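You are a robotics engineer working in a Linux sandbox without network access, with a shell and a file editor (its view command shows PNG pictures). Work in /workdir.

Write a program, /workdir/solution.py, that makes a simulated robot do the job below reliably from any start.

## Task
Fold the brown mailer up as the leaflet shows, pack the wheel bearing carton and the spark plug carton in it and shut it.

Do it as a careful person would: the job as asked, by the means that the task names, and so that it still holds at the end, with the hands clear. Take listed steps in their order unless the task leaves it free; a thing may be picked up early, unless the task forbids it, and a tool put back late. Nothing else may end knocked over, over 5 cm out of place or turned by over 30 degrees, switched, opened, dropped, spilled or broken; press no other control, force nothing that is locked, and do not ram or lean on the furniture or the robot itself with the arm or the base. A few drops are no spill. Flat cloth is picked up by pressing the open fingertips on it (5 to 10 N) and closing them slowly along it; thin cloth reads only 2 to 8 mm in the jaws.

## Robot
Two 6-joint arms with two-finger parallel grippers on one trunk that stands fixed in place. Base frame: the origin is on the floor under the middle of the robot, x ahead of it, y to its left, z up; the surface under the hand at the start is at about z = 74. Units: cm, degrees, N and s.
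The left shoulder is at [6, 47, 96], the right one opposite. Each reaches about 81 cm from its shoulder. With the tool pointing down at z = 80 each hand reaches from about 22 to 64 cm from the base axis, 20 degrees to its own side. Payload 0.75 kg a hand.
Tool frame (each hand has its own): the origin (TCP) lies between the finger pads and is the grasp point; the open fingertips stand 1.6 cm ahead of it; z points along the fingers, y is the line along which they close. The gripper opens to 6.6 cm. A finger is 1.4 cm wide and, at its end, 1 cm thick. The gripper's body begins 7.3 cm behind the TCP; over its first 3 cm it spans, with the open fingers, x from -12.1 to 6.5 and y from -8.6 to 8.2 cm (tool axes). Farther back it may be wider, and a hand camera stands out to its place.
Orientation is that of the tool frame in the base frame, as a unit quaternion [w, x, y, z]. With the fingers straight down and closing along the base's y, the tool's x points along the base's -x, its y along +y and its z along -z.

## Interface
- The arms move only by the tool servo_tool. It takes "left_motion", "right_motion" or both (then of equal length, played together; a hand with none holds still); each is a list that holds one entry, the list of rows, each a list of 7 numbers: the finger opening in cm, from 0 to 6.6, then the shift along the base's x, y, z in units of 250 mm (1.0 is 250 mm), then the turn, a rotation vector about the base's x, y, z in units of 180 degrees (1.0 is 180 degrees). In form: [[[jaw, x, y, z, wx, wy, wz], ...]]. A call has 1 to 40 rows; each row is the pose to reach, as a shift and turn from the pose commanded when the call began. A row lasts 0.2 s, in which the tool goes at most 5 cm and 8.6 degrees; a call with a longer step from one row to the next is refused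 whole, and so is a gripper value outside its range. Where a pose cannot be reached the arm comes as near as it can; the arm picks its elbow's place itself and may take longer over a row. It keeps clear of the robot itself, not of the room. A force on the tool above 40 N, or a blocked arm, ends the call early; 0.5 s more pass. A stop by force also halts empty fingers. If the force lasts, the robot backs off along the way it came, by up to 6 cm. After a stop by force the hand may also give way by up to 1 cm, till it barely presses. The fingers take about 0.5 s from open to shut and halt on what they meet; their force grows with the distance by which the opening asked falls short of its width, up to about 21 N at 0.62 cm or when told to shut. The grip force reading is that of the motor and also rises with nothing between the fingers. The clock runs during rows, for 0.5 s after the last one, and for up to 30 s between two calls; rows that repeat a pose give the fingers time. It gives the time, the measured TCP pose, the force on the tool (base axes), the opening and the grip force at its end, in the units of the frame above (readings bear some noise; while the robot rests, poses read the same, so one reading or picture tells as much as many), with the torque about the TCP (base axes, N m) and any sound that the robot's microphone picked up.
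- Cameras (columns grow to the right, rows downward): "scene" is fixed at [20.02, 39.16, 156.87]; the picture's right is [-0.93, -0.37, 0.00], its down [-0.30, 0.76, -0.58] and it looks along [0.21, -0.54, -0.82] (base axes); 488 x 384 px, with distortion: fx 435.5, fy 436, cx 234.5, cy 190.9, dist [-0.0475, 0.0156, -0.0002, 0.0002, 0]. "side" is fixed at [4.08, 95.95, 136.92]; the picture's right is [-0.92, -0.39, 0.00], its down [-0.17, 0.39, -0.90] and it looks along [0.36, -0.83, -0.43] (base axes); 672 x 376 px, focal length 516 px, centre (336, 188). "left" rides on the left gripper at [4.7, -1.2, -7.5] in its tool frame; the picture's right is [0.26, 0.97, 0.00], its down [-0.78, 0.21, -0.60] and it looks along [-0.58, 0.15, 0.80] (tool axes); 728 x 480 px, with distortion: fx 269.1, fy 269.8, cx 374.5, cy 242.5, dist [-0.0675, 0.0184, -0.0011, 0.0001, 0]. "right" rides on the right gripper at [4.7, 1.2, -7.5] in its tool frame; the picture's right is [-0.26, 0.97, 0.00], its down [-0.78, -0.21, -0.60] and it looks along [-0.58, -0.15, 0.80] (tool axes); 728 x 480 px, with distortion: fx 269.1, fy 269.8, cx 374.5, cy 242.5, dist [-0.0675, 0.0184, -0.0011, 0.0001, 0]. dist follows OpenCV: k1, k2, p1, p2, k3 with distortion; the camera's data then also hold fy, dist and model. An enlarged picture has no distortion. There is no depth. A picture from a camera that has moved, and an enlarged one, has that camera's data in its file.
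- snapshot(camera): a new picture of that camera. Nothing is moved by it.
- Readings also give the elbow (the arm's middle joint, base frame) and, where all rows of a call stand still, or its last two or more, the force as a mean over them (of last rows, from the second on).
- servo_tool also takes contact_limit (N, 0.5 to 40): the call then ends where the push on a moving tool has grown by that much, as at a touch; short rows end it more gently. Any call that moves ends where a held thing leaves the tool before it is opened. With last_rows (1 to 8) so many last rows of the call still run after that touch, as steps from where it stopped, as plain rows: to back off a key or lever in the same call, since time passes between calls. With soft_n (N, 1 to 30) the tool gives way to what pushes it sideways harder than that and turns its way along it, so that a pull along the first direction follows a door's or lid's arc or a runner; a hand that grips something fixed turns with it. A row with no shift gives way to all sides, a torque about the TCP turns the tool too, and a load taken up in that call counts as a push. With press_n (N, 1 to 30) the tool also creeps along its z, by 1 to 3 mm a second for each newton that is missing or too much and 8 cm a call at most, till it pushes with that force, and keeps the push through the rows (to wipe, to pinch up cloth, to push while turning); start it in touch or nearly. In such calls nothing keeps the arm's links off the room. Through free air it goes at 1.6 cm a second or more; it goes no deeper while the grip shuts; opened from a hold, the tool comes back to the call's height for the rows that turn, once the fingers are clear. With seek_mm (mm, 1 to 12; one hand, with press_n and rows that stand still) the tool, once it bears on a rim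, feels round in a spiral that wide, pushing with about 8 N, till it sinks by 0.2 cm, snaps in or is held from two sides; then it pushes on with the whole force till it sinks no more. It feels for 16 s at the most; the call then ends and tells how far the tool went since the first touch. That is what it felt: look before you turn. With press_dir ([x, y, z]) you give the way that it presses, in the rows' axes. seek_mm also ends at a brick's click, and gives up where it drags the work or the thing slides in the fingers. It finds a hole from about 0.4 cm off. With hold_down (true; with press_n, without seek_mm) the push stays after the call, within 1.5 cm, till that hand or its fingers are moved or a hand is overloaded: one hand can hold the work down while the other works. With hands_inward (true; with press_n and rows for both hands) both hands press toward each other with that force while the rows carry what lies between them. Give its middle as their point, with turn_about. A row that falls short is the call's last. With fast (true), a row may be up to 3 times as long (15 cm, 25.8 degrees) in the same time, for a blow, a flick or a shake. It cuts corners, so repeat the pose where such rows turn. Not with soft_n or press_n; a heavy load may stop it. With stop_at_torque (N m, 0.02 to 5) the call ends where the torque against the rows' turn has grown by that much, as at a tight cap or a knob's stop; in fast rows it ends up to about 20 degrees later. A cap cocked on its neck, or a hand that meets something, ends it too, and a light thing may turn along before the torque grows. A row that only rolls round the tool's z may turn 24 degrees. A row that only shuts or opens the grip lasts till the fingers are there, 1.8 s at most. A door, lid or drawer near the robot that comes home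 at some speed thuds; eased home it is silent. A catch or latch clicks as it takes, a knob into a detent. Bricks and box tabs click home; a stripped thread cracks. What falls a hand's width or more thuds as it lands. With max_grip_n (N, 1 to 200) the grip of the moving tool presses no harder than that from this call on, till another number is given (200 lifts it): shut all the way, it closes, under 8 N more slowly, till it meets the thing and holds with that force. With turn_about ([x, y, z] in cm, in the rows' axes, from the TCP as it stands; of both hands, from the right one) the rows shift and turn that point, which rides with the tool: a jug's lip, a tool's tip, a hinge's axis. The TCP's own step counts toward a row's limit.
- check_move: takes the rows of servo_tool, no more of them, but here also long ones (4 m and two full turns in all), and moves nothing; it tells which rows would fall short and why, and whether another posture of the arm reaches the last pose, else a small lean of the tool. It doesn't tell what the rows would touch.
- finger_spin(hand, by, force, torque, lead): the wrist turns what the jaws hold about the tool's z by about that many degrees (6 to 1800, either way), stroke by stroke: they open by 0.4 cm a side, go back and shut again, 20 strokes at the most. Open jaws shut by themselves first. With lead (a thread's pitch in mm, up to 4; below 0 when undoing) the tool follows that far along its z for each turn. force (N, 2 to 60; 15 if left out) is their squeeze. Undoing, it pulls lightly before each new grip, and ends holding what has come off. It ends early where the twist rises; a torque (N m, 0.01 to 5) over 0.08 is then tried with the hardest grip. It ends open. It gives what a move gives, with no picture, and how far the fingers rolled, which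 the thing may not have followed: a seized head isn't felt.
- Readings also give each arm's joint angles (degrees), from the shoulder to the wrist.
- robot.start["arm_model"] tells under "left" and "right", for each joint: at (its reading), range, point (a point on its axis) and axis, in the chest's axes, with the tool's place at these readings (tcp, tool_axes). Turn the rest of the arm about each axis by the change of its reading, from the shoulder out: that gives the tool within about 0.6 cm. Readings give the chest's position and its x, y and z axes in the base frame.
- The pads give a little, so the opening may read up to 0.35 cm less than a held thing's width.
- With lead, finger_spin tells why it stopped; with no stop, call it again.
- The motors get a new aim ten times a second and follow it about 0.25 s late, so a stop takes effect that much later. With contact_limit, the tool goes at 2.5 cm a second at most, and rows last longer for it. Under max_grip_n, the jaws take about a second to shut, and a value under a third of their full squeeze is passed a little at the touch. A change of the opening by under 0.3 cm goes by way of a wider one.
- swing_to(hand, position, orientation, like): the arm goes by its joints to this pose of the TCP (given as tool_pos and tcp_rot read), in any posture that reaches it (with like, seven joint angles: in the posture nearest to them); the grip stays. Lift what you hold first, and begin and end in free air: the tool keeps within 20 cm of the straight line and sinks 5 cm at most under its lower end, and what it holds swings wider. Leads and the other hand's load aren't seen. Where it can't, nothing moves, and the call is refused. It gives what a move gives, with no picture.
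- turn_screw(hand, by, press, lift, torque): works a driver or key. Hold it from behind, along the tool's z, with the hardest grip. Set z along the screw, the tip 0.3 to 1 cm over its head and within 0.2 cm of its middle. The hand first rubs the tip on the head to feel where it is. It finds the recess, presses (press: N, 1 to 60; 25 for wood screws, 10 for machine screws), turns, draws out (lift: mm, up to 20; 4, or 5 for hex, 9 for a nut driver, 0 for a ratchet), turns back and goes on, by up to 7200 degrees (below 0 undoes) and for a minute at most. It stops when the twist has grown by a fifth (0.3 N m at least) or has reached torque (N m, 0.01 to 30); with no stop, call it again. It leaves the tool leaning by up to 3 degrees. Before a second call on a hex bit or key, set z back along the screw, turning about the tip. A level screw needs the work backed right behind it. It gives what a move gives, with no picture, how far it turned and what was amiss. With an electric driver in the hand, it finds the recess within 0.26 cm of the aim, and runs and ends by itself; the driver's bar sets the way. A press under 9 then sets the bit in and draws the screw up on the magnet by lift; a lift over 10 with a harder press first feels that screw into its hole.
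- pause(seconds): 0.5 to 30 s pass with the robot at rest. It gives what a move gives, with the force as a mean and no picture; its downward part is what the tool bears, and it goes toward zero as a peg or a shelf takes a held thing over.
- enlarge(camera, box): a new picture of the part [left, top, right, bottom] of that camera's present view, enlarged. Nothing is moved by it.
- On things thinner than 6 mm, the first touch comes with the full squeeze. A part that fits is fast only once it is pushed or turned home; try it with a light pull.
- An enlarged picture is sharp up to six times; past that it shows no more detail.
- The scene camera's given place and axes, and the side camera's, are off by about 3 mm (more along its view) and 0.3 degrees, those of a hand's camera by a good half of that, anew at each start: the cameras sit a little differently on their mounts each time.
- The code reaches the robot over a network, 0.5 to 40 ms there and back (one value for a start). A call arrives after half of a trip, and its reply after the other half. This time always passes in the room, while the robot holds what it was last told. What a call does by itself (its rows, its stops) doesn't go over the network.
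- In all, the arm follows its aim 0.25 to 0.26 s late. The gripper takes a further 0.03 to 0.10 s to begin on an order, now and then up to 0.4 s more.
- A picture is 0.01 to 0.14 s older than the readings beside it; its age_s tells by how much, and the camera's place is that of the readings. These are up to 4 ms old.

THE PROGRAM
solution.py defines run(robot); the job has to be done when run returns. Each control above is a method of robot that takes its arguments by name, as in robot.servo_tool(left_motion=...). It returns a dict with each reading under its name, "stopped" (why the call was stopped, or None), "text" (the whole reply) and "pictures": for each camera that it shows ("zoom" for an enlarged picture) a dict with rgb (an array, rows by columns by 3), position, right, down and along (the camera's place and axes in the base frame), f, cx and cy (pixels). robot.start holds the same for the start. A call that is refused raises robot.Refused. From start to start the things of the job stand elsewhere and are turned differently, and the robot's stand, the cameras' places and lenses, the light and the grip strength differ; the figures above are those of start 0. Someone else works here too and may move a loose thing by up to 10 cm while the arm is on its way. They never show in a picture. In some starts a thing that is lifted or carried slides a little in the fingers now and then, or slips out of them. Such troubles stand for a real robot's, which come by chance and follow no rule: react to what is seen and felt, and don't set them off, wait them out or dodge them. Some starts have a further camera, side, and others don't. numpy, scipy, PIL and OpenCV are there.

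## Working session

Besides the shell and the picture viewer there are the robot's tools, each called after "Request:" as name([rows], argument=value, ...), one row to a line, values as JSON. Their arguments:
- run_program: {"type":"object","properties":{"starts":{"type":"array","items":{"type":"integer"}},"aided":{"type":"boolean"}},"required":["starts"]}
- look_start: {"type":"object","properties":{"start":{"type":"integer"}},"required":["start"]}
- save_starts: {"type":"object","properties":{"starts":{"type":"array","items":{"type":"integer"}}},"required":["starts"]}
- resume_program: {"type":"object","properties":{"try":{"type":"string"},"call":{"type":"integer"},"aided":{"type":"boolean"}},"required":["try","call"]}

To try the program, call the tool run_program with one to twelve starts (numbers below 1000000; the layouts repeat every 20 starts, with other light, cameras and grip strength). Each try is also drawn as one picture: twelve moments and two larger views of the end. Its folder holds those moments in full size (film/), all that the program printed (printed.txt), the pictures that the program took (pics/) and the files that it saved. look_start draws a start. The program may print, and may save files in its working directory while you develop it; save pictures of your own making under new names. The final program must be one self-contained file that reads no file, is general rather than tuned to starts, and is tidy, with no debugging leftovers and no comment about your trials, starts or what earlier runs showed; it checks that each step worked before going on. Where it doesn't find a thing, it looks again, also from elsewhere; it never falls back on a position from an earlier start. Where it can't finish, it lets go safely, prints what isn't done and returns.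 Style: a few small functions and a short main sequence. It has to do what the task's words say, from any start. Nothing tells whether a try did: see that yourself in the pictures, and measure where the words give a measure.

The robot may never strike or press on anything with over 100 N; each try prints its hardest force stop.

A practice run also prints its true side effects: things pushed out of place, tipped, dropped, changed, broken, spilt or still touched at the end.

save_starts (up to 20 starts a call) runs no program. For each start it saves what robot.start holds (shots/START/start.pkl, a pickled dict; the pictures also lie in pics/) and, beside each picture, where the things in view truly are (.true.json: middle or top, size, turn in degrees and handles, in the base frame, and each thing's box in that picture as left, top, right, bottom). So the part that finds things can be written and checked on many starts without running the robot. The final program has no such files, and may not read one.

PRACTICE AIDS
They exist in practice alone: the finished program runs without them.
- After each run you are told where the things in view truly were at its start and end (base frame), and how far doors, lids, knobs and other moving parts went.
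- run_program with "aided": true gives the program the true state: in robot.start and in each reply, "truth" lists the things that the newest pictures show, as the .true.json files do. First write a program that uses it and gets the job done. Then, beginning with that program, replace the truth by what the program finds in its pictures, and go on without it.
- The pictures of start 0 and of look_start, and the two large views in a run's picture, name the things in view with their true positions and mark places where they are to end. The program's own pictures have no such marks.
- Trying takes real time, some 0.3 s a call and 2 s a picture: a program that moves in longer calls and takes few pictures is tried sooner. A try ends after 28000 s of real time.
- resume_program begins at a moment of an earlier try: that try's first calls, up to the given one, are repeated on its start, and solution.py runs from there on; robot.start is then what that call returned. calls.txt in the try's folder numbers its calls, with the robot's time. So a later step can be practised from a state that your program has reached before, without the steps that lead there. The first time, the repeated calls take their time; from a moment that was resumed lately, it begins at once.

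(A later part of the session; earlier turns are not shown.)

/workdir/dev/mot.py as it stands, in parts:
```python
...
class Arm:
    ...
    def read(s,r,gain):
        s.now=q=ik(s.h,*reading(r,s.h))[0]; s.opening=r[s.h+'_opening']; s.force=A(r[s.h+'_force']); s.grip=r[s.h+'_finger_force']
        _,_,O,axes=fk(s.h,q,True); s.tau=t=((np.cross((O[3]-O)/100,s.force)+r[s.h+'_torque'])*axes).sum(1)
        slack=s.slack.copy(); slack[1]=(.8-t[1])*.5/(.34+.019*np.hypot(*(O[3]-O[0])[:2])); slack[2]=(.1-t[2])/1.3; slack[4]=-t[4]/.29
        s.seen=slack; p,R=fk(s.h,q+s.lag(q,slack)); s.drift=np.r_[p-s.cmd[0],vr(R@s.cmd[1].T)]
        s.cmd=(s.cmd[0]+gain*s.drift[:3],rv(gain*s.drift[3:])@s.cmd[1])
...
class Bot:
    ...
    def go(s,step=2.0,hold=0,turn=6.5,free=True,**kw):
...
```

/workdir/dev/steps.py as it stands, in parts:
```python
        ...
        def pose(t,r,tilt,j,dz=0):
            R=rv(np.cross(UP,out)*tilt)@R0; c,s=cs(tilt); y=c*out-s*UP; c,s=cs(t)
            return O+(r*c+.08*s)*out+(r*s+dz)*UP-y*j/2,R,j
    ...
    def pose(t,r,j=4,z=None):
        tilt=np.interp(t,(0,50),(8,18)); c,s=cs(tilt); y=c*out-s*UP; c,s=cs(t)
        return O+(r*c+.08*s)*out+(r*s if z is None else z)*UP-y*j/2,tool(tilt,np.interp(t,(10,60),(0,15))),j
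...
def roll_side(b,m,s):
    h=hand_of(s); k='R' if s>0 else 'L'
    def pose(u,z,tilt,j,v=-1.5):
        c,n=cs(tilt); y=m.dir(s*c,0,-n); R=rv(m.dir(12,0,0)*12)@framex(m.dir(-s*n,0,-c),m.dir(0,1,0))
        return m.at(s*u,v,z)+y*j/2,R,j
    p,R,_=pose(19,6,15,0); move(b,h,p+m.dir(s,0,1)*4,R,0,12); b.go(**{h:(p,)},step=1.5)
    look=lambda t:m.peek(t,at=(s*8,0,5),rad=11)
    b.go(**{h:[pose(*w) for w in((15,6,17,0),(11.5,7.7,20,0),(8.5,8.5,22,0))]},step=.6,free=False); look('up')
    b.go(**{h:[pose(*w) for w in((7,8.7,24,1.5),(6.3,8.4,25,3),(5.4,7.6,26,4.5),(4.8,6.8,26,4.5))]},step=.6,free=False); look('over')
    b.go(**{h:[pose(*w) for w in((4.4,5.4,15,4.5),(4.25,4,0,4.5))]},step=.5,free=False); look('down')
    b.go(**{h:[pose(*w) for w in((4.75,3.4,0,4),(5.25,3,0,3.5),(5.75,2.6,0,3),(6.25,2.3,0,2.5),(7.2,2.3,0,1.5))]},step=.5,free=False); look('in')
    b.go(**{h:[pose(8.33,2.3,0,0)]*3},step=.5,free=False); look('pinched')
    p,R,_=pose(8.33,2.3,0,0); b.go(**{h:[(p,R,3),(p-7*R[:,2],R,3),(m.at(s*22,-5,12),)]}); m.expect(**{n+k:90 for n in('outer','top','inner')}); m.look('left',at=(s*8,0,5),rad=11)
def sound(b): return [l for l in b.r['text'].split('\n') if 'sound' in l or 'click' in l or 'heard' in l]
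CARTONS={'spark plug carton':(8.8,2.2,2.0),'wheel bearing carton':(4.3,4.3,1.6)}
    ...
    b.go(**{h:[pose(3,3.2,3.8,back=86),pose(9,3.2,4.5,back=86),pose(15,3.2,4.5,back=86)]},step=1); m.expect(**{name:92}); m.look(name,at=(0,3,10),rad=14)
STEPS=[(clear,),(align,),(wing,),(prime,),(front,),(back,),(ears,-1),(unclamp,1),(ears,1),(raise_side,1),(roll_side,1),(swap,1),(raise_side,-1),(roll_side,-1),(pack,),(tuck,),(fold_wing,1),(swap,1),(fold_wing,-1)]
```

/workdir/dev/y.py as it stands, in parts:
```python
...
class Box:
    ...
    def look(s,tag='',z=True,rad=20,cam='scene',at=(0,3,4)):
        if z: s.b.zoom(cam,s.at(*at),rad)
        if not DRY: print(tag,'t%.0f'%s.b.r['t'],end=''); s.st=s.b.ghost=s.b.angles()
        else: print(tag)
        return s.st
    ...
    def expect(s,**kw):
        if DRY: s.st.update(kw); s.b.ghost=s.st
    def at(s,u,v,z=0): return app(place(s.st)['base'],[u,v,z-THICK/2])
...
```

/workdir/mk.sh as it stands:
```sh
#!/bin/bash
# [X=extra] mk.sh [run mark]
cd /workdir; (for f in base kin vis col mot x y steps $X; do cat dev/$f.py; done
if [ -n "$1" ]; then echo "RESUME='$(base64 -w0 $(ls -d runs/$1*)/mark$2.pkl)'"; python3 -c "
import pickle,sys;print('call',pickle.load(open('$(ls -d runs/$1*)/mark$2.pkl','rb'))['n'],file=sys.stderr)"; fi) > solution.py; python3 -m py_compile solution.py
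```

```bash
cd /workdir && cat dev/vis.py dev/kin.py dev/col.py; cat q.sh p.sh d.sh mont.py; ./q.sh 039 | head -80
```

```text
TABLE=74.0; THICK=0.16
def mirror(half): return half+[(-u,v) for u,v in half[::-1]]
PANELS={'base':(None,(0,0),(1,0),mirror([(8.58,-4.6),(8.58,4.6)])),
 'front':('base',(0,-4.6),(-1,0),mirror([(0.01,-9.4),(0.6,-9.6),(0.95,-10.0),(1.08,-10.45),(8.34,-10.45),(8.34,-4.6)])),
 'back':('base',(0,4.6),(1,0),mirror([(8.34,4.6),(8.34,10.5)])),
 'lid':('back',(0,10.5),(1,0),mirror([(7.77,10.5),(7.77,19.45)])),
 'tuck':('lid',(0,19.45),(1,0),mirror([(7.36,19.45),(7.36,22.6),(7.18,23.5),(6.7,24.2),(6.0,24.65),(5.2,24.8)]))}
for s,k in ((1,'R'),(-1,'L')):
    for n,par,u,poly in (('outer','base',8.58,[(8.58,-4.65),(14.47,-4.65),(14.47,4.65),(8.58,4.65)]),
        ('top','outer'+k,14.47,[(14.47,-4.38),(14.96,-4.36),(14.96,4.36),(14.47,4.38)]),
        ('inner','top'+k,14.96,[(14.96,-4.36),(20.62,-4.08),(20.62,4.08),(14.96,4.36)]),
        ('fear','front',8.34,[(8.34,-10.3),(10.0,-10.22),(12.47,-8.75),(12.47,-5.2),(12.05,-4.8),(8.34,-4.8)]),
        ('bear','back',8.34,[(8.34,4.8),(12.05,4.8),(12.47,5.2),(12.47,8.75),(10.0,10.22),(8.34,10.3)]),
        ('wing','lid',7.77,[(7.77,10.7),(8.6,10.85),(9.5,11.2),(10.3,11.7),(11.2,12.4),(12.0,13.3),(12.82,14.45),(12.82,17.15),(7.77,18.95)])):
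        PANELS[n+k]=(par,(s*u,0),(0,-s),[(s*a,b) for a,b in poly][::s])
def hom(R,p):
    T=np.eye(4); T[:3,:3]=R; T[:3,3]=p; return T
def app(T,P): return A(P,float)@T[:3,:3].T+T[:3,3]
def place(st):
    T={}
    for n,(par,at,ax,_) in PANELS.items():
        if par is None: T[n]=hom(rz(st['yaw']),[st['x'],st['y'],TABLE+THICK/2]); continue
        R=rv(A([*ax,0.])*st.get(n,0)); o=A([*at,0.]); T[n]=T[par]@hom(R,o-R@o)
    return T
def cam_pose(c): return hom(np.c_[c['right'],c['down'],c['along']],c['position'])
def project(c,P,T=None):
    T=cam_pose(c) if T is None else T
    d=(P-T[:3,3])@T[:3,:3]; z=np.maximum(d[...,2],1e-3); x=d[...,0]/z; y=d[...,1]/z
    k1,k2,p1,p2,_=c.get('dist',[0]*5); r=np.minimum(x*x+y*y,4); g=1+k1*r+k2*r*r
    return np.stack([(x*g+2*p1*x*y+p2*(r+2*x*x))*c['f']+c['cx'],(y*g+p1*(r+2*y*y)+2*p2*x*y)*c.get('fy',c['f'])+c['cy']],-1)
def outline(n,step=0.5):
    poly=A(PANELS[n][3],float); P=[];D=[]
    for a,b in zip(poly,np.roll(poly,-1,0)):
        L=np.linalg.norm(b-a); k=max(1,int(round(L/step)))
        for t in (np.arange(k)+.5)/k: P.append([*(a+t*(b-a)),0]); D.append([*((b-a)/L),0])
    return A(P),A(D)
EDGES={n:outline(n) for n in PANELS}
def cardness(rgb):
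    f=cv2.GaussianBlur(rgb.astype('f'),(0,0),0.7); return (f[...,0]-0.6*f[...,1]-0.4*f[...,2])/(f.sum(-1)+40)
def sample(im,xy): 
    s=xy.shape[:-1]; xy=xy.reshape(s[0],-1,2).astype('f')
    return cv2.remap(im,xy[...,0],xy[...,1],1,borderMode=cv2.BORDER_CONSTANT,borderValue=(np.nan,)*3).reshape(s+im.shape[2:])
def draw(c,st,T=None,sc=2):
    im=cv2.resize(c['rgb'][...,::-1],None,fx=sc,fy=sc,interpolation=cv2.INTER_CUBIC)
    for n,M in place(st).items():
        for p in project(c,app(M,EDGES[n][0]),T): 
            if np.abs(p).max()<1e4: cv2.circle(im,tuple(((p+.5)*sc).astype(int)),1,(0,0,255),-1)
    return im
from scipy.optimize import least_squares
FINGER=A([(sx*x,y,z) for sx in(-1,1) for x,y,z in((.5,0,1.6),(.5,.13,1.6),(2.1,.45,-3.6),(2.1,2.55,-3.6),(2.9,.6,-5.3),(2.9,2.8,-5.3),(2.3,.6,-7.0),(2.3,2.8,-7.0))])
def mount(h):
    s=SIDE[h]; x=unit([.256*s,.9667,0]); z=unit([-.5765,.153*s,.8025]); return hom(frame(z,np.cross(z,x)),[4.7,-1.25*s,-7.56])
def finger_mask(c,h,jaw):
    m=np.zeros(c['rgb'].shape[:2],np.uint8)
    for s in(-1,1):
        P=(FINGER+[0,jaw/2,0])*[1,s,1]; P=P[P[:,2]>-6]
        P=np.concatenate([a+(P-a)*t for a in P for t in(0,.33,.66)])
        cv2.fillConvexPoly(m,cv2.convexHull(project(c,P,mount(h)).astype(np.int32)),1)
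    return cv2.dilate(m,np.ones((9,9),np.uint8))>0
def silhouette(c,T,st):
    """model edge points on the outer contour: panel, local point, pixel, outward normal"""
    H,W=c['rgb'].shape[:2]; m=np.zeros((2*H,2*W),np.uint8); M=place(st); out=[]
    for n in PANELS:
        poly=A(PANELS[n][3],float); Q=np.concatenate([poly+(np.roll(poly,-1,0)-poly)*t for t in np.arange(6)/6],1).reshape(-1,2)
        P=app(M[n],np.c_[Q,Q[:,0]*0]); P=P[(P-T[:3,3])@T[:3,2]>1]
        if len(P)>2: cv2.fillPoly(m,[np.round((project(c,P,T)+.25)*2*8).astype(np.int32)],1,shift=3)
    m=m.astype('f')
    for n in PANELS:
        P,D=EDGES[n]; best=None
        for side in(-1,1):
            L=P+[0,0,side*THICK/2]; a=project(c,app(M[n],L),T)
            if best is None:
                d=project(c,app(M[n],L+D*.05),T)-a; d/=np.linalg.norm(d,axis=1)[:,None]+1e-9; N=np.c_[d[:,1],-d[:,0]]
                o=project(c,app(M[n],L+np.c_[D[:,1],-D[:,0],D[:,2]]*.05),T)-a; N*=np.sign((o*N).sum(1))[:,None]
                best=(L,a)
            else:
                k=((a-best[1])*N).sum(1)[:,None]>0; L=np.where(k,L,best[0]); a=np.where(k,a,best[1])
        e=sample(m,np.nan_to_num((a[:,None]+N[:,None]*A([2,4,6])[:,None]+.25)*2)).max(1)
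        ok=(e==0)&((app(M[n],L)-T[:3,3])@T[:3,2]>3)
        out+=[(n,L[ok],a[ok],N[ok])]
    return out
def match(v,T,st,reach):
    res=[]; t=np.arange(-reach-3,reach+3.1,1.0)
    for n,L,a,N in silhouette(v['pic'],T,st):
        if not len(L): continue
        pr=sample(v['card'],a[:,None]+N[:,None]*t[:,None])
        g=(pr[:,1:-5]+pr[:,2:-4]-pr[:,4:-2]-pr[:,5:-1])/2
        g=np.nan_to_num(g); i=np.argmax(g*(1-.4*(t[3:-3]/reach)**2),1); k=np.arange(len(i)); j=np.clip(i,1,g.shape[1]-2)
        den=g[k,j-1]-2*g[k,j]+g[k,j+1]; off=t[3:-3][j]+np.clip((g[k,j-1]-g[k,j+1])/2/np.minimum(den,-1e-6),-1,1)
        ok=(g[k,i]>.025)&(i==j)&np.isfinite(pr[:,len(t)//2])
        if ok.any(): res.append((n,L[ok],(a+N*off[:,None])[ok],N[ok]))
    return res
def view(pic,h=None,jaw=0):
    card=cardness(pic['rgb'])
    if h: card[finger_mask(pic,h,jaw)]=np.nan
    return dict(pic=pic,card=card,h=h)
def fit(views,model,x,sigma,reaches=(30,20,12,6,3)):
    x=A(x,float); x0=x.copy()
    for reach in reaches:
        st,Ts=model(x); ms=[match(v,T,st,reach) for v,T in zip(views,Ts)]
        def resid(x):
            st,Ts=model(x); M=place(st); r=[np.zeros(0)]
            for v,T,m in zip(views,Ts,ms):
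                if m: r.append(((project(v['pic'],np.concatenate([app(M[n],L) for n,L,_,_ in m]),T)-np.concatenate([k[2] for k in m]))*np.concatenate([k[3] for k in m])).sum(1))
            return np.concatenate(r)
        r=resid(x); J=np.stack([(resid(x+d*sigma*1e-3)-r)*1e3 for d in np.eye(len(x))],1); dx=np.zeros(len(x))
        for it in range(12):
            sc=max(reach/6,.6)*max(1,3-it*.4); w=.15/(1+((r+J@dx)/sc)**2)/max(1,sc)**2
            Hs=J.T*w@J+np.eye(len(x)); dx=-np.linalg.solve(Hs,J.T@(w*r)+(x-x0)/sigma)
        x=x+dx*sigma
    r=resid(x)
    return x,dict(n=len(r),inl=int((abs(r)<1).sum()),rms=np.sqrt(np.mean(np.minimum(r*r,1))) if len(r) else 9,sd=np.sqrt(np.diag(np.linalg.inv(Hs)))*sigma)
def true_state(tr):
    m=tr['brown mailer']; yaw=np.radians(m['yaw']); 
    names={'front wall':'front','back wall':'back','lid':'lid','tuck flap':'tuck'}
    for s,k in(('left','L'),('right','R')): names.update({f'{s} {a}':b+k for a,b in(('outer wall','outer'),('wall top','top'),('inner wall','inner'),('front ear','fear'),('back ear','bear'),('lid wing','wing'))})
    st=dict(dict.fromkeys(list(PANELS)[1:],0.),x=m['centre'][0],y=m['centre'][1],yaw=m['yaw']); piv=[]
    for n,t in tr.items():
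        k=names.get(n[13:])
        if k: st[k]=t['now']; piv.append((k,t['pivot']))
    mid={'front':(0,-4.6),'back':(0,4.6),'lid':(0,10.5),'tuck':(0,19.46)}
    for s,k in((1,'R'),(-1,'L')): mid.update({'outer'+k:(8.58*s,0),'top'+k:(14.47*s,0),'inner'+k:(14.96*s,0),'fear'+k:(8.34*s,-7.59),'bear'+k:(8.34*s,7.6),'wing'+k:(7.77*s,14.88)})
    def f(x):
        M=place({**st,'x':x[0],'y':x[1],'yaw':x[2]}); return np.r_[x[0]-st['x'],x[1]-st['y'],(x[2]-st['yaw'])*.1,np.ravel([app(M[k],[*mid[k],0])[:2]-p[:2] for k,p in piv])]
    x=least_squares(f,[st['x'],st['y'],st['yaw']],loss='cauchy',f_scale=.1).x
    st.update(x=x[0],y=x[1],yaw=x[2]); return st
SIDE={'left':1,'right':-1}
UP=A([0,0,1.])
def rx(a): return rv([a,0,0])
def ry(a): return rv([0,a,0])
def rz(a): return rv([0,0,a])
FLANGE=A([[0,0,1.],[0,1,0],[-1,0,0]])
def fk(h,q,full=False):
    s=SIDE[h]; S=A([6,47.*s,96])
    R1=rz(-s*q[0]); R2=R1@ry(q[1]); E=S+R2@[6,0,30]
    R3=R2@ry(q[2]-90); W=E+R3@[30,0,0]
    R4=R3@rx(-s*q[3]); R5=R4@ry(q[4]); R=R5@rx(-s*q[5])@FLANGE
    p=W+20*R[:,2]
    if full: return p,R,A([S,S,E,W,W,W]),A([-s*UP,R1[:,1],R1[:,1],-s*R3[:,0],R4[:,1],-s*R[:,2]])
    return p,R
def ik(h,p,R):
    s=SIDE[h]; d=p-20*R[:,2]-[6,47.*s,96]; r=np.hypot(d[0],d[1]); D=np.linalg.norm(d); L=np.hypot(6,30)
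    az=np.degrees(np.arctan2(d[1],d[0]))
    a=np.degrees(np.arccos(np.clip((L*L+D*D-900)/(2*L*D),-1,1))); g=np.degrees(np.arccos(np.clip((D*D-L*L-900)/(60*L),-1,1)))
    q1=90-np.degrees(np.arctan2(d[2],r))-a-11.31; q2=g+11.31
    M=(rz(az)@ry(q1+q2-90)).T@R@FLANGE.T
    return A([-s*az,q1,q2,-s*np.degrees(np.arctan2(M[1,0],-M[2,0])),np.degrees(np.arccos(np.clip(M[0,0],-1,1))),-s*np.degrees(np.arctan2(M[0,1],M[0,2]))]),D
def joints(r,h): return np.delete(A(r[h+'_joint angles']),2)
def aim(h,p,lean,roll=0):
    """tool frame at p: lean=(x,y) degrees the fingers point toward; roll from natural"""
    z=rv([lean[1],-lean[0],0])@-UP
    out=A(p,float)-[6,47.*SIDE[h],0]; out[2]=0
    return rv([lean[1],-lean[0],0])@framex(-UP,-out)@rz(roll)
def hand_boxes(jaw):
    B=[((-2.3,2.3),(-8.0,8.0),(-11.3,-8.8)),((2.3,6.5),(-2.6,2.6),(-11.5,-8.7)),((-12.1,-7),(-2.3,2.3),(-15,-10.8)),((-7,2.3),(-3,3),(-15,-12)),((-4,4),(-4,4),(-25,-15))]
    for s in(-1,1):
        for z0,z1,x,y in((-1.5,0,.7,1.0),(-3.2,-1.5,1.3,1.5),(-5,-3.2,2,2.2),(-8.8,-5,2.8,2.8)): B.append(((-x,x),tuple(sorted((s*jaw/2,s*(jaw/2+y)))),(z0,z1)))
    return A(B)
GRID=np.stack(np.meshgrid(*[np.linspace(0,1,4)]*3),-1).reshape(-1,3)
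def hand_points(p,R,jaw,body=False):
    B=hand_boxes(jaw)
    if body: B=B[[0,1,2,3,4,8,12]]
    return (B[:,None,:,0]+GRID*(B[:,None,:,1]-B[:,None,:,0])).reshape(-1,3)@R.T+p
def hand_dist(P,p,R,jaw,which=slice(None)):
    B=hand_boxes(jaw)[which]; Q=(P-p)@R; d=np.maximum(B[None,:,:,0]-Q[:,None],Q[:,None]-B[None,:,:,1])
    return (np.linalg.norm(np.maximum(d,0),axis=2)+np.minimum(d.max(2),0)).min()
LOG={}
def check(b,rows):
    n=max(map(len,rows.values())); o={}
    def low(k,v): o[k]=min(o.get(k,99),v)
    for i in range(n):
        P={h:rows[h][i] if h in rows else (*a.goal,a.jaw) for h,a in b.arm.items()}
        low('hands',min(hand_dist(hand_points(*P['left']),*P['right']),hand_dist(hand_points(*P['right']),*P['left'])))
        for h in rows:
            Q=hand_points(*P[h],True); low(h[0]+'table',Q[:,2].min()-TABLE); low(h[0]+'plat',np.maximum(Q[:,0]-18,Q[:,2]-83.5).min())
            Q=hand_points(*P[h]); low(h[0]+'shirt',np.maximum(23-Q[:,1],Q[:,2]-80).min())
            q,D=ik(h,P[h][0]-TIP*P[h][1][:,2],P[h][1])
            low(h[0]+'D',(60.2-D)*2+1); low(h[0]+'J6lo',q[4]/12); low(h[0]+'J6hi',(126-q[4])/3); low(h[0]+'J7',(175-abs(q[5]))/4); low(h[0]+'J5',(175-abs(q[3]))/10); low(h[0]+'J2',(70-q[1])/2)
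            if getattr(b,'ghost',None):
                M=place(b.ghost)
                for k in PANELS:
                    low(h[0]+k,1+hand_dist(app(M[k],np.r_[EDGES[k][0],FILL[k]]),*P[h],[0,1,2,3,4])-.5)
    bad={k:round(float(v),1) for k,v in o.items() if v<1}
    if bad: print('   !!',bad)
def fill(k):
    poly=A(PANELS[k][3],'f'); G=np.stack(np.meshgrid(np.arange(-21,21,1.),np.arange(-11,25,1.)),-1).reshape(-1,2)
    return A([(*g,0) for g in G if cv2.pointPolygonTest(poly,tuple(map(float,g)),False)>0]).reshape(-1,3)
FILL={k:fill(k) for k in PANELS}
#!/bin/bash
./p.sh "$1" 400 | grep -v '^MARK' | sed -E 's/ (top|inner|outer|wing|fear|bear|lid)[LR]?=-?[01]\.[0-9],//g; s/ (fear|bear)[LR]=(8[5-9]|9[0-3])\.[0-9],//g; s/=([0-9]{2,3})\.[0-9],/=\1,/g' | cut -c1-220
#!/bin/bash
# p.sh [run] : printed text of last (or given) run
d=$(ls -d /workdir/runs/${1:-[0-9]}* | sort -V | tail -1); echo $d; grep -v '^ *$' $d/printed.txt | sed "s,',,g; s,: ,=,g; s, d\[[^]]*\],,g; s,  *, ,g; s,\[ ,[,g" | cut -c1-${2:-260}
#!/bin/bash
./mk.sh && python3 dry.py 18 2>&1 | sed -n "/$1/,\$p" | grep  '!!\|REACH\|Error\|==\|^[A-Za-z0-9]' | cut -c1-90 | sed 's/|[lr] .*//;s/ t[0-9]* *$//' | tr -d "'{}:" | tr '\n' ';' | sed 's/=====/\n/g;s/   !!/!!/g'; echo
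import sys,glob,cv2,numpy as np,os
# mont.py [run] pattern cols width [start end]
a=sys.argv[1:]
run=sorted(glob.glob('/workdir/runs/*'),key=lambda s:int(os.path.basename(s).split('_')[0]))[-1] if a[0]=='-' else glob.glob(f'/workdir/runs/{a[0]}*')[0]
fs=sorted(f for p in a[1].split(',') for f in glob.glob(f'{run}/{p}.png')+glob.glob(f'{run}/{p}.jpg')); fs=[f for f in fs if '/000_' not in f]
cols=int(a[2]);W=int(a[3])
if len(a)>4: fs=eval('fs['+a[4]+']')
ims=[]
for f in fs:
    im=cv2.imread(f); s=min(W/im.shape[1],W*.79/im.shape[0]); im=cv2.resize(im,None,fx=s,fy=s,interpolation=cv2.INTER_AREA if s<1 else cv2.INTER_CUBIC)
    cv2.putText(im,os.path.basename(f)[:-4],(4,16),0,.5,(0,255,255),1); ims.append(im)
H=max(i.shape[0] for i in ims)
out=np.zeros((H*((len(ims)+cols-1)//cols),W*cols,3),np.uint8)
for k,i in enumerate(ims): out[k//cols*H:k//cols*H+i.shape[0],k%cols*W:k%cols*W+i.shape[1]]=i[:,:W]
cv2.imwrite('/workdir/pics/m.png',out); print(run,len(fs),out.shape)
/workdir/runs/039_start18
===== roll_side [1]
up t386 |l [33.2 5.5 78. ] e[0.42 -0.24 0.77] F[-0. 3. 11.] j0.1 |r [36.6 -7.8 82.3] e[-0.03 -0.12 -0.18] F[-8. -11. 1.] j0.0
 t386 {front=85, back=74, outerR=87, topR=12, innerR=8.0, x=38, y=1.2, yaw=-89.3}
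over t389 |l [33.2 5.5 78. ] e[0.42 -0.24 0.77] F[0. 2. 11.] j0.1 |r [36.7 -6. 79.9] e[0.13 -0.01 0.08] F[-8. -9. 5.] j4.5
 t389 {front=85, back=74, outerR=90, topR=60, innerR=18, x=38, y=1.2, yaw=-89.3}
down t391 |l [33.2 5.5 78. ] e[0.43 -0.25 0.77] F[-1. 2. 11.] j0.1 |r [36.6 -5.6 78.1] e[0.04 0.05 0.14] F[-8. -14. 3.] j4.5
 t391 {front=85, back=73, outerR=90, topR=84, innerR=35, x=38, y=1.2, yaw=-89.3}
in t393 |l [33.2 5.5 78. ] e[0.47 -0.24 0.73] F[-0. 2. 11.] j0.1 |r [36.8 -6.8 76.5] e[0.21 0.31 0.22] F[9. 16. -6.] j1.5
 t393 {front=85, back=72, outerR=89, topR=86, innerR=80, x=38, y=1.2, yaw=-89.0}
pinched t395 |l [33.2 5.5 78. ] e[0.48 -0.24 0.73] F[2. -1. 10.] j0.1 |r [36.8 -7.1 76.6] e[0.2 0.36 0.3 ] F[10. 18. -1.] j0.6
 t395 {front=85, back=72, outerR=89, topR=70, innerR=109, x=38, y=1.2, yaw=-89.1}
left t398 {front=85, back=72, outerR=89, topR=46, innerR=59, x=38, y=1.2, yaw=-89.2}
===== swap [1]
clamp g33.5 t419 {front=85, back=72, outerR=49, topR=48, innerR=61, bearR=83, x=38, y=1.3, yaw=-89.1}
recentred t422 {front=85, back=72, outerR=49, topR=48, innerR=61, bearR=83, x=37, y=-4.0, yaw=-90.3}
pressed t423 |r [33. -8.3 78.2] e[0.4 0.26 0.89] F[0. -2. 16.] j0.1
===== raise_side [-1]
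 !! {lshirt=0.5}
 !! {lshirt=-1.2}
lifted t428 |l [35.8 16.4 76.1] e[-0.06 -0.05 0.09] F[-5. 4. 6.] j5.0 |r [32.9 -8.7 80.1] e[0.3 -0.08 0.08] F[0. -1. -8.] j0.2
 t428 {front=74, back=72, outerR=49, topR=47, innerR=60, bearR=83, x=37, y=-4.3, yaw=-91.0}
 !! {lshirt=-0.7}
under t430 |l [36.2 13.9 76. ] e[0.28 0.32 -0. ] F[-8. 12. 5.] j5.1 |r [33. -8.7 80.1] e[0.4 -0.15 0.15] F[0. -1. -7.] j0.2
 t430 {front=73, back=72, outerR=49, topR=47, innerR=60, bearR=83, x=38, y=-4.4, yaw=-91.2}
 !! {lshirt=-0.1}
35 t435 |l [35.9 10. 80.7] e[0.06 0.04 0.13] F[-3. 2. -8.] j5.0 |r [33.1 -8.5 78.1] e[0.53 0.05 0.86] F[-1. -3. 15.] j0.1
 t435 {front=85, back=71, outerR=49, topR=48, innerR=62, bearR=83, outerL=26, topL=14, innerL=14, x=38, y=-4.1, yaw=-91.3}
85 t439 |l [35.8 3.2 82.9] e[-0.01 0.02 0.02] F[-10. 11. 1.] j5.0 |r [33.1 -8.5 78.1] e[0.56 0.06 0.87] F[-1. -4. 15.] j0.1
 t439 {front=85, back=71, outerR=49, topR=48, innerR=62, bearR=83, outerL=81, topL=9.0, innerL=3.7, x=38, y=-4.1, yaw=-91.7}
raised t452 {front=84, back=71, outerR=49, topR=48, innerR=62, bearR=83, outerL=83, topL=5.6, x=38, y=-4.1, yaw=-91.6}
===== roll_side [-1]
up t465 |l [36.9 4.6 82.4] e[-0.12 0.18 -0.11] F[-7. 11. 3.] j0.0 |r [33.2 -8.4 78.1] e[0.59 0.15 0.87] F[-1. -2. 14.] j0.1
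 t465 {front=84, back=71, outerR=49, topR=48, innerR=62, bearR=83, outerL=90, topL=13, innerL=5.5, x=38, y=-4.0, yaw=-91.5}
over t468 |l [37. 2.8 79.8] e[0.07 0.07 0.03] F[-8. 11. 5.] j4.5 |r [33.2 -8.4 78.1] e[0.6 0.15 0.87] F[-1. -2. 13.] j0.1
 t468 {front=84, back=71, outerR=49, topR=48, innerR=62, bearR=83, outerL=90, topL=66, innerL=15, fearL=94, x=38, y=-4.0, yaw=-91.5}
down t470 |l [37. 2.4 78.2] e[0.02 -0.04 0.17] F[-8. 16. 3.] j4.5 |r [33.2 -8.4 78.1] e[0.59 0.15 0.87] F[-2. -1. 13.] j0.1
 t470 {front=84, back=71, outerR=49, topR=48, innerR=62, bearR=83, outerL=90, topL=94, innerL=22, fearL=94, x=38, y=-4.0, yaw=-91.5}
in t472 |l [37.4 3.8 76.6] e[0.41 -0.13 0.33] F[11. -17. -6.] j1.5 |r [33.3 -8.6 78.1] e[0.73 0.03 0.86] F[-1. -3. 14.] j0.2
 t472 {front=85, back=71, outerR=49, topR=48, innerR=62, bearR=83, outerL=89, topL=94, innerL=71, x=38, y=-4.2, yaw=-92.0}
pinched t474 |l [37.4 4.2 76.7] e[0.41 -0.07 0.4 ] F[10. -16. -6.] j0.6 |r [33.3 -8.5 78.1] e[0.73 0.04 0.86] F[-0. -2. 13.] j0.2
 t474 {front=85, back=71, outerR=49, topR=48, innerR=62, bearR=83, outerL=89, topL=72, innerL=107, x=38, y=-4.2, yaw=-92.0}
left t477 {front=84, back=71, outerR=49, topR=48, innerR=62, bearR=83, outerL=89, topL=51, innerL=56, x=38, y=-4.2, yaw=-92.1}
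===== pack []
free t482 {front=84, back=71, outerR=49, topR=46, innerR=59, bearR=83, outerL=51, topL=51, innerL=56, x=38, y=-4.3, yaw=-91.6}
gripped g33.1 t490 |r [46. -27.1 74.3] e[0.01 0.13 0.01] F[-13. -7. 2.] j2.1
placed t504 |l [34. 18. 86.2] e[0.06 -0.1 0.21] F[2. -4. -3.] j3.0 |r [37.3 -2.2 75. ] e[0.12 0.07 0.42] F[1. -0. 10.] j2.1
 t504 {front=84, back=71, outerR=49, topR=46, innerR=59, bearR=83, outerL=51, topL=51, innerL=56, x=38, y=-4.1, yaw=-91.7}
packed t510 {front=79, back=71, outerR=49, topR=46, innerR=59, bearR=83, outerL=51, topL=51, innerL=56, x=37, y=-4.1, yaw=-92.0}
{name=spark plug carton, centre=[36.9, -2.0, 75.2], size=[8.8, 2.2, 2.0], yaw=73, tilt=0, foot_top_z=[74.2, 76.2]}
gripped g33.0 t517 |r [28.2 -25.7 74.5] e[0.13 0.12 0.12] F[5. 3. -1.] j4.2
placed t532 |l [34. 17.9 86.5] e[0.09 -0.13 0.49] F[1. -2. -2.] j3.0 |r [39.8 -5.8 77.2] e[0.09 1.22 2.44] F[-12. -6. 24.] j4.2
 t532 {front=82, back=71, outerR=57, topR=35, innerR=82, fearR=126, bearR=102, outerL=51, topL=51, innerL=56, x=37, y=-4.1, yaw=-91.9}
packed t538 {front=82, back=70, outerR=51, topR=44, innerR=59, bearR=83, outerL=50, topL=51, innerL=56, x=38, y=-5.1, yaw=-91.8}
{name=wheel bearing carton, centre=[40.3, -6.2, 75.0], size=[4.3, 4.3, 1.6], yaw=-98.0, tilt=0, foot_top_z=[74.2, 75.8]}
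===== tuck []
clamp g32.5 t551 {front=86, back=70, outerR=51, topR=44, innerR=59, bearR=83, outerL=49, topL=54, innerL=59, x=38, y=-5.1, yaw=-91.9}
recentred t554 {front=85, back=70, outerR=51, topR=44, innerR=59, bearR=83, outerL=49, topL=54, innerL=59, x=37, y=0.9, yaw=-90.2}
pressed t555 |l [33. 5.4 78. ] e[0.24 -0.15 0.78] F[-1. 4. 16.] j0.2
got g33.4 t570 |l [33. 5.3 78. ] e[0.29 -0.21 0.74] F[-3. 2. 14.] j0.2 |r [47.9 -3.7 90.6] e[-0.03 0.02 0.06] F[17. 7. -2.] j0.1
 t570 {front=86, back=70, tuck=0.9, outerR=51, topR=44, innerR=59, bearR=83, outerL=49, topL=54, innerL=59, x=37, y=0.8, yaw=-89.4}
bent t575 |l [33.1 5.3 78. ] e[0.35 -0.21 0.75] F[-1. 3. 13.] j0.2 |r [44.5 -3.7 88.3] e[-0.05 -0. -0.18] F[4. -1. 4.] j0.1
 t575 {front=85, back=68, lid=4.2, tuck=97, outerR=51, topR=44, innerR=59, bearR=83, outerL=49, topL=54, innerL=59, x=37, y=0.8, yaw=-89.4}
tuck t580 {front=85, back=70, tuck=49, outerR=51, topR=44, innerR=59, bearR=83, outerL=49, topL=54, innerL=59, x=37, y=0.8, yaw=-89.3}
===== fold_wing [1]
90 t592 |l [33.1 5.3 78. ] e[0.38 -0.24 0.75] F[-1. 1. 12.] j0.2 |r [41.7 -7.5 84.5] e[0.01 -0.08 -0.12] F[-11. -8. 5.] j4.0
 t592 {front=85, back=70, lid=2.0, tuck=49, outerR=52, topR=50, innerR=63, wingR=83, outerL=49, topL=54, innerL=59, x=37, y=0.8, yaw=-89.3}
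140 t595 |l [33.1 5.3 78. ] e[0.39 -0.24 0.75] F[-1. 2. 13.] j0.2 |r [41.8 -2.2 84.5] e[-0.01 -0.06 -0.23] F[-10. -9. 5.] j3.2
 t595 {front=85, back=85, tuck=49, outerR=52, topR=50, innerR=59, bearR=83, wingR=146, outerL=49, topL=54, innerL=59, x=38, y=0.8, yaw=-89.3}
top t596 |l [33.1 5.3 78. ] e[0.39 -0.24 0.75] F[-2. 0. 13.] j0.2 |r [42.1 -1.7 84.4] e[-0.03 -0.12 -0.27] F[-11. -9. 4.] j2.2
 t596 {front=85, back=86, tuck=49, outerR=52, topR=50, innerR=59, bearR=83, wingR=157, outerL=49, topL=54, innerL=59, x=38, y=0.8, yaw=-89.3}
wingR t612 {front=85, back=67, tuck=49, outerR=48, topR=45, innerR=58, bearR=83, wingR=76, outerL=45, topL=55, innerL=61, x=37, y=0.3, yaw=-89.3}
===== swap [1]
clamp g33.1 t628 {front=85, back=67, lid=4.5, tuck=48, outerR=44, topR=49, innerR=63, bearR=83, wingR=76, outerL=46, topL=51, innerL=56, x=37, y=0.9, yaw=-89.7}
recentred t630 {front=84, back=67, lid=4.5, tuck=48, outerR=44, topR=49, innerR=63, bearR=83, wingR=76, outerL=46, topL=51, innerL=56, x=37, y=-4.0, yaw=-89.9}
pressed t631 |r [32.8 -9. 77.9] e[0.21 0.14 0.64] F[-3. -3. 11.] j0.2
===== fold_wing [-1]
 !! {lshirt=-0.3}
 !! {lshirt=-0.3}
90 t644 |l [41.6 4.6 84.5] e[0.35 0.24 -0.14] F[-8. 10. 5.] j4.0 |r [32.9 -9. 77.9] e[0.29 0.16 0.65] F[-2. -2. 11.] j0.1
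```

```bash
cd /workdir && ls runs | tail -5; ls runs/039_start18 runs/039_start18/pics | head -100; cat shots/18/pics/000_scene.true.json | head -c 6000
```

```text
035_start18
036_start18
037_start18
038_start18
039_start18
runs/039_start18:
calls.txt
film
film.png
mark10.pkl
mark11.pkl
mark12.pkl
mark13.pkl
mark14.pkl
mark15.pkl
mark16.pkl
mark17.pkl
mark18.pkl
pics
printed.txt
solution.py

runs/039_start18/pics:
197_zoom.json
197_zoom.png
202_zoom.json
202_zoom.png
204_zoom.json
204_zoom.png
206_zoom.json
206_zoom.png
208_zoom.json
208_zoom.png
210_zoom.json
210_zoom.png
212_zoom.json
212_zoom.png
224_zoom.json
224_zoom.png
229_zoom.json
229_zoom.png
231_zoom.json
231_zoom.png
234_zoom.json
234_zoom.png
236_zoom.json
236_zoom.png
240_zoom.json
240_zoom.png
244_zoom.json
244_zoom.png
246_zoom.json
246_zoom.png
248_zoom.json
248_zoom.png
250_zoom.json
250_zoom.png
253_zoom.json
253_zoom.png
255_zoom.json
255_zoom.png
258_zoom.json
258_zoom.png
259_scene.json
259_scene.png
270_zoom.json
270_zoom.png
274_zoom.json
274_zoom.png
275_scene.json
275_scene.png
285_zoom.json
285_zoom.png
289_zoom.json
289_zoom.png
295_zoom.json
295_zoom.png
303_zoom.json
303_zoom.png
305_zoom.json
305_zoom.png
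308_zoom.json
308_zoom.png
312_zoom.json
312_zoom.png
314_zoom.json
314_zoom.png
316_zoom.json
316_zoom.png
320_zoom.json
320_zoom.png
327_zoom.json
327_zoom.png
333_zoom.json
333_zoom.png
335_zoom.json
335_zoom.png
337_zoom.json
337_zoom.png
340_zoom.json
340_zoom.png
{"time_s": 0.0, "things": [{"name": "brown mailer", "centre": [33.3, -0.6, 74.1], "size": [17.1, 9.2, 0.2], "yaw": -94.0, "tilt": 0, "foot_top_z": [74.0, 74.2], "box": [258, 213, 351, 282]}, {"name": "wheel bearing carton", "centre": [47.2, -22.3, 74.8], "size": [4.3, 4.3, 1.6], "yaw": 144.0, "tilt": 0, "foot_top_z": [74.0, 75.6], "box": [172, 207, 194, 227]}, {"name": "brown mailer inside", "top": [33.7, -0.6, 74.2], "size": [13.2, 6.6], "yaw": -94.0}, {"name": "spark plug carton", "centre": [37.2, -27.0, 75.0], "size": [8.8, 2.2, 2.0], "yaw": 60.0, "tilt": 0, "foot_top_z": [74.0, 76.0], "box": [200, 172, 215, 203]}, {"name": "brown mailer back wall", "centre": [40.8, -1.1, 74.1], "moves": "turns", "axis": [-0.07, -1.0, 0.0], "pivot": [37.9, -0.9, 74.1], "now": -0.0, "shut_open": [90.0, 0.0], "box": [236, 231, 316, 297]}, {"name": "brown mailer left outer wall", "centre": [34.0, 10.9, 74.1], "moves": "turns", "axis": [1.0, -0.07, 0.0], "pivot": [33.8, 7.9, 74.1], "now": -0.0, "shut_open": [90.0, 0.0], "box": [317, 260, 375, 303]}, {"name": "brown mailer left back ear", "centre": [41.3, 9.2, 74.1], "handles": [[41.0, 10.6, 74.1]], "moves": "turns", "axis": [1.0, -0.07, 0.0], "pivot": [41.4, 7.2, 74.1], "now": 0.0, "shut_open": [90.0, 0.0], "box": [293, 281, 330, 307]}, {"name": "brown mailer right inner wall", "centre": [32.1, -18.4, 74.1], "handles": [[31.9, -20.6, 74.1]], "moves": "turns", "axis": [-1.0, 0.07, 0.0], "pivot": [32.3, -15.5, 74.1], "now": -0.0, "shut_open": [90.0, 0.0], "box": [227, 186, 272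, 213]}, {"name": "brown mailer front wall", "centre": [25.8, -0.1, 74.1], "moves": "turns", "axis": [0.07, 1.0, 0.0], "pivot": [28.7, -0.3, 74.1], "now": 0.0, "shut_open": [90.0, 0.0], "box": [293, 203, 371, 259]}, {"name": "brown mailer left wall top", "centre": [34.2, 14.1, 74.1], "moves": "turns", "axis": [1.0, -0.07, 0.0], "pivot": [34.2, 13.8, 74.1], "now": -0.0, "shut_open": [90.0, 0.0], "box": [341, 279, 376, 304]}, {"name": "brown mailer left front ear", "centre": [26.6, 10.2, 74.1], "handles": [[27.1, 11.6, 74.1]], "moves": "turns", "axis": [1.0, -0.07, 0.0], "pivot": [26.2, 8.2, 74.1], "now": -0.0, "shut_open": [90.0, 0.0], "box": [352, 247, 381, 272]}, {"name": "brown mailer right wall top", "centre": [32.3, -15.3, 74.1], "moves": "turns", "axis": [-1.0, 0.07, 0.0], "pivot": [32.3, -15.1, 74.1], "now": -0.0, "shut_open": [90.0, 0.0], "box": [241, 198, 274, 214]}, {"name": "brown mailer right lid wing", "centre": [47.6, -11.5, 74.1], "handles": [[48.3, -13.7, 74.1]], "moves": "turns", "axis": [-1.0, 0.07, 0.0], "pivot": [47.6, -9.3, 74.1], "now": 0.0, "shut_open": [90.0, 0.0], "box": [196, 238, 237, 263]}, {"name": "brown mailer left inner wall", "centre": [34.4, 17.2, 74.1], "handles": [[34.6, 19.3, 74.1]], "moves": "turns", "axis": [1.0, -0.07, 0.0], "pivot": [34.3, 14.3, 74.1], "now": -0.0, "shut_open": [90.0, 0.0], "box": [343, 281, 401, 325]}, {"name": "brown mailer lid", "centre": [48.2, -1.6, 74.1], "moves": "turns", "axis": [-0.07, -1.0, 0.0], "pivot": [43.7, -1.3, 74.1], "now": -0.0, "shut_open": [90.0, 0.0], "box": [200, 245, 290, 319]}, {"name": "brown mailer right back ear", "centre": [39.9, -11.4, 74.1], "handles": [[39.5, -12.8, 74.1]], "moves": "turns", "axis": [-1.0, 0.07, 0.0], "pivot": [40.3, -9.4, 74.1], "now": 0.0, "shut_open": [90.0, 0.0],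 "box": [231, 221, 258, 242]}]}
```

```bash
cd /workdir && ./q.sh 038 | tail -22; tail -30 runs/038_start18/calls.txt | cut -c1-200; cat runs/038_start18/film/*.json 2>/dev/null | head -c 300; ls runs/038_start18/film
```

```text
 t352 {front=74, back=72, x=37, y=1.1, yaw=-89.8}
under t354 |l [32.9 5.8 80.1] e[0.2 0.01 0.17] F[1. -2. -8.] j0.1 |r [36.1 -17. 76.2] e[0.08 -0.12 -0.01] F[-9. -7. 5.] j5.0
 t354 {front=74, back=72, outerR=2.0, x=37, y=1.1, yaw=-89.6}
35 t359 |l [33.1 5.6 78. ] e[0.38 -0.13 0.76] F[-0. 2. 14.] j0.1 |r [36.1 -13.4 80.9] e[0.08 -0.07 0.14] F[-2. -3. -8.] j5.0
 t359 {front=86, back=72, outerR=31, topR=9.5, innerR=8.8, x=37, y=0.9, yaw=-89.3}
85 t363 |l [33.1 5.6 78. ] e[0.4 -0.15 0.76] F[0. 3. 12.] j0.1 |r [35.9 -6.5 83. ] e[-0.06 -0.09 -0.11] F[-10. -11. 2.] j5.0
 t363 {front=86, back=72, outerR=82, topR=4.5, innerR=3.7, x=38, y=0.9, yaw=-89.1}
raised t376 {front=85, back=72, outerR=84, x=38, y=0.9, yaw=-89.2}
===== roll_side [1]
up t388 |l [33.2 5.5 78. ] e[0.46 -0.23 0.76] F[-0. 2. 11.] j0.1 |r [36.6 -7.8 82.4] e[-0.07 -0.09 -0.14] F[-9. -11. 1.] j0.0
 t388 {front=85, back=72, outerR=89, topR=14, innerR=8.0, x=38, y=0.8, yaw=-89.1}
over t391 |l [33.2 5.5 78. ] e[0.46 -0.23 0.76] F[-0. 1. 11.] j0.1 |r [36.7 -6.1 79.8] e[0.07 -0.08 -0. ] F[-7. -8. 5.] j4.5
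 t391 {front=85, back=72, outerR=90, topR=61, innerR=19, x=38, y=0.8, yaw=-89.1}
down t393 |l [33.2 5.5 78. ] e[0.46 -0.24 0.76] F[-1. 2. 10.] j0.1 |r [36.6 -5.7 78.1] e[-0.02 -0.06 0.11] F[-8. -13. 3.] j4.5
 t393 {front=85, back=72, outerR=90, topR=92, innerR=25, x=38, y=0.8, yaw=-89.1}
[]
in t396 |l [33.3 5.6 78. ] e[0.52 -0.19 0.74] F[-1. 2. 12.] j0.1 |r [36.9 -7.1 76.4] e[0.28 0.03 0.1 ] F[10. 16. -7.] j1.6
 t396 {front=86, back=71, outerR=89, topR=92, innerR=74, x=38, y=0.9, yaw=-88.9}
[]
pinched t398 |l [33.3 5.6 78. ] e[0.53 -0.19 0.74] F[-0. 2. 12.] j0.1 |r [36.9 -7.5 76.5] e[0.29 0.03 0.16] F[7. 10. -8.] j0.6
 t398 {front=86, back=71, outerR=89, topR=76, innerR=104, x=38, y=0.9, yaw=-89.0}
left t400 {front=85, back=71, outerR=89, topR=77, innerR=102, x=38, y=0.9, yaw=-89.0}
146 343.5 s pause
147 345.7 s servo_tool
148 346.5 s servo_tool
149 350.3 s servo_tool
150 352.2 s servo_tool
151 352.2 s enlarge
152 354.2 s servo_tool
153 354.3 s enlarge
154 356.4 s servo_tool
155 359.1 s servo_tool
156 359.1 s enlarge
157 362.8 s servo_tool
158 362.9 s enlarge
159 373.4 s pause
160 376.1 s servo_tool
161 376.1 s enlarge
162 382.1 s servo_tool
163 383.2 s servo_tool
164 388.3 s servo_tool
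165 388.3 s enlarge
166 390.9 s servo_tool
167 390.9 s enlarge
168 393.0 s servo_tool
169 393.0 s enlarge
170 395.6 s servo_tool
171 395.6 s enlarge
172 397.8 s servo_tool
173 397.9 s enlarge
174 399.7 s servo_tool
175 399.8 s enlarge
00_0s.png
01_11s.png
02_32s.png
03_48s.png
04_75s.png
05_92s.png
06_122s.png
07_157s.png
08_213s.png
09_267s.png
10_343s.png
11_400s.png
```

View /workdir/runs/038_start18/film.png

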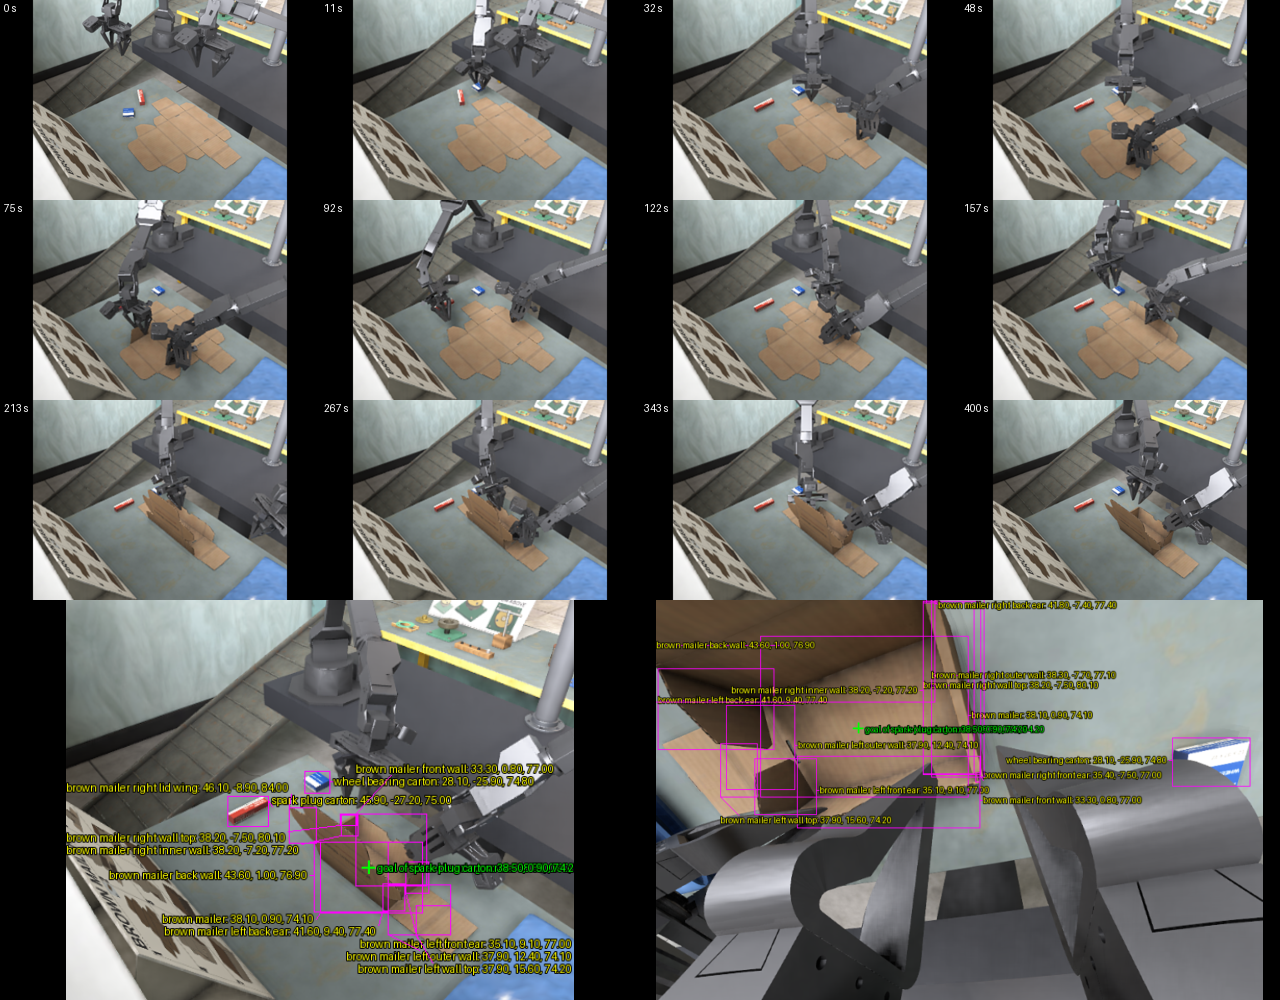

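```bash
cd /workdir && python3 - <<'E'
s=open('dev/steps.py').read()
old=s[s.index("    b.go(**{h:[pose(*w) for w in((4.75,3.4,0,4)"):s.index("def sound(b)")]
new='''    b.go(**{h:[pose(*w) for w in((4.75,3.4,0,4),(5.25,3.2,0,3.5),(5.75,3.1,0,3),(6.25,3.1,0,2.5),(7.2,3.1,0,1.5))]},step=.5,free=False); look('in')
    b.go(**{h:[pose(7.8,3,0,.9),pose(8.1,2.8,0,.5)]},step=.3,free=False); look('pinched g%.1f'%b.arm[h].grip)
    for z in (2.4,2,1.6): b.go(**{h:pose(8.15,z,0,.35)},step=.3,free=False); look('down g%.1f'%b.arm[h].grip)
    p,R,_=pose(8.33,1.6,0,0); b.go(**{h:(p,R,3)}); look('open'); b.go(**{h:[(p-7*R[:,2],R,3),(m.at(s*22,-5,12),)]}); m.expect(**{n+k:90 for n in('outer','top','inner')}); m.look('left',at=(s*8,0,5),rad=11)
'''
s=s.replace(old,new)
s=s.replace(",(pack,),(tuck,),(fold_wing,1),(swap,1),(fold_wing,-1)]",",(pack,),(tuck,),(fold_wing,1),(swap,1),(fold_wing,-1)][:11]")
open('dev/steps.py','w').write(s)
E
./mk.sh 038 9
```

```text
call 161
```

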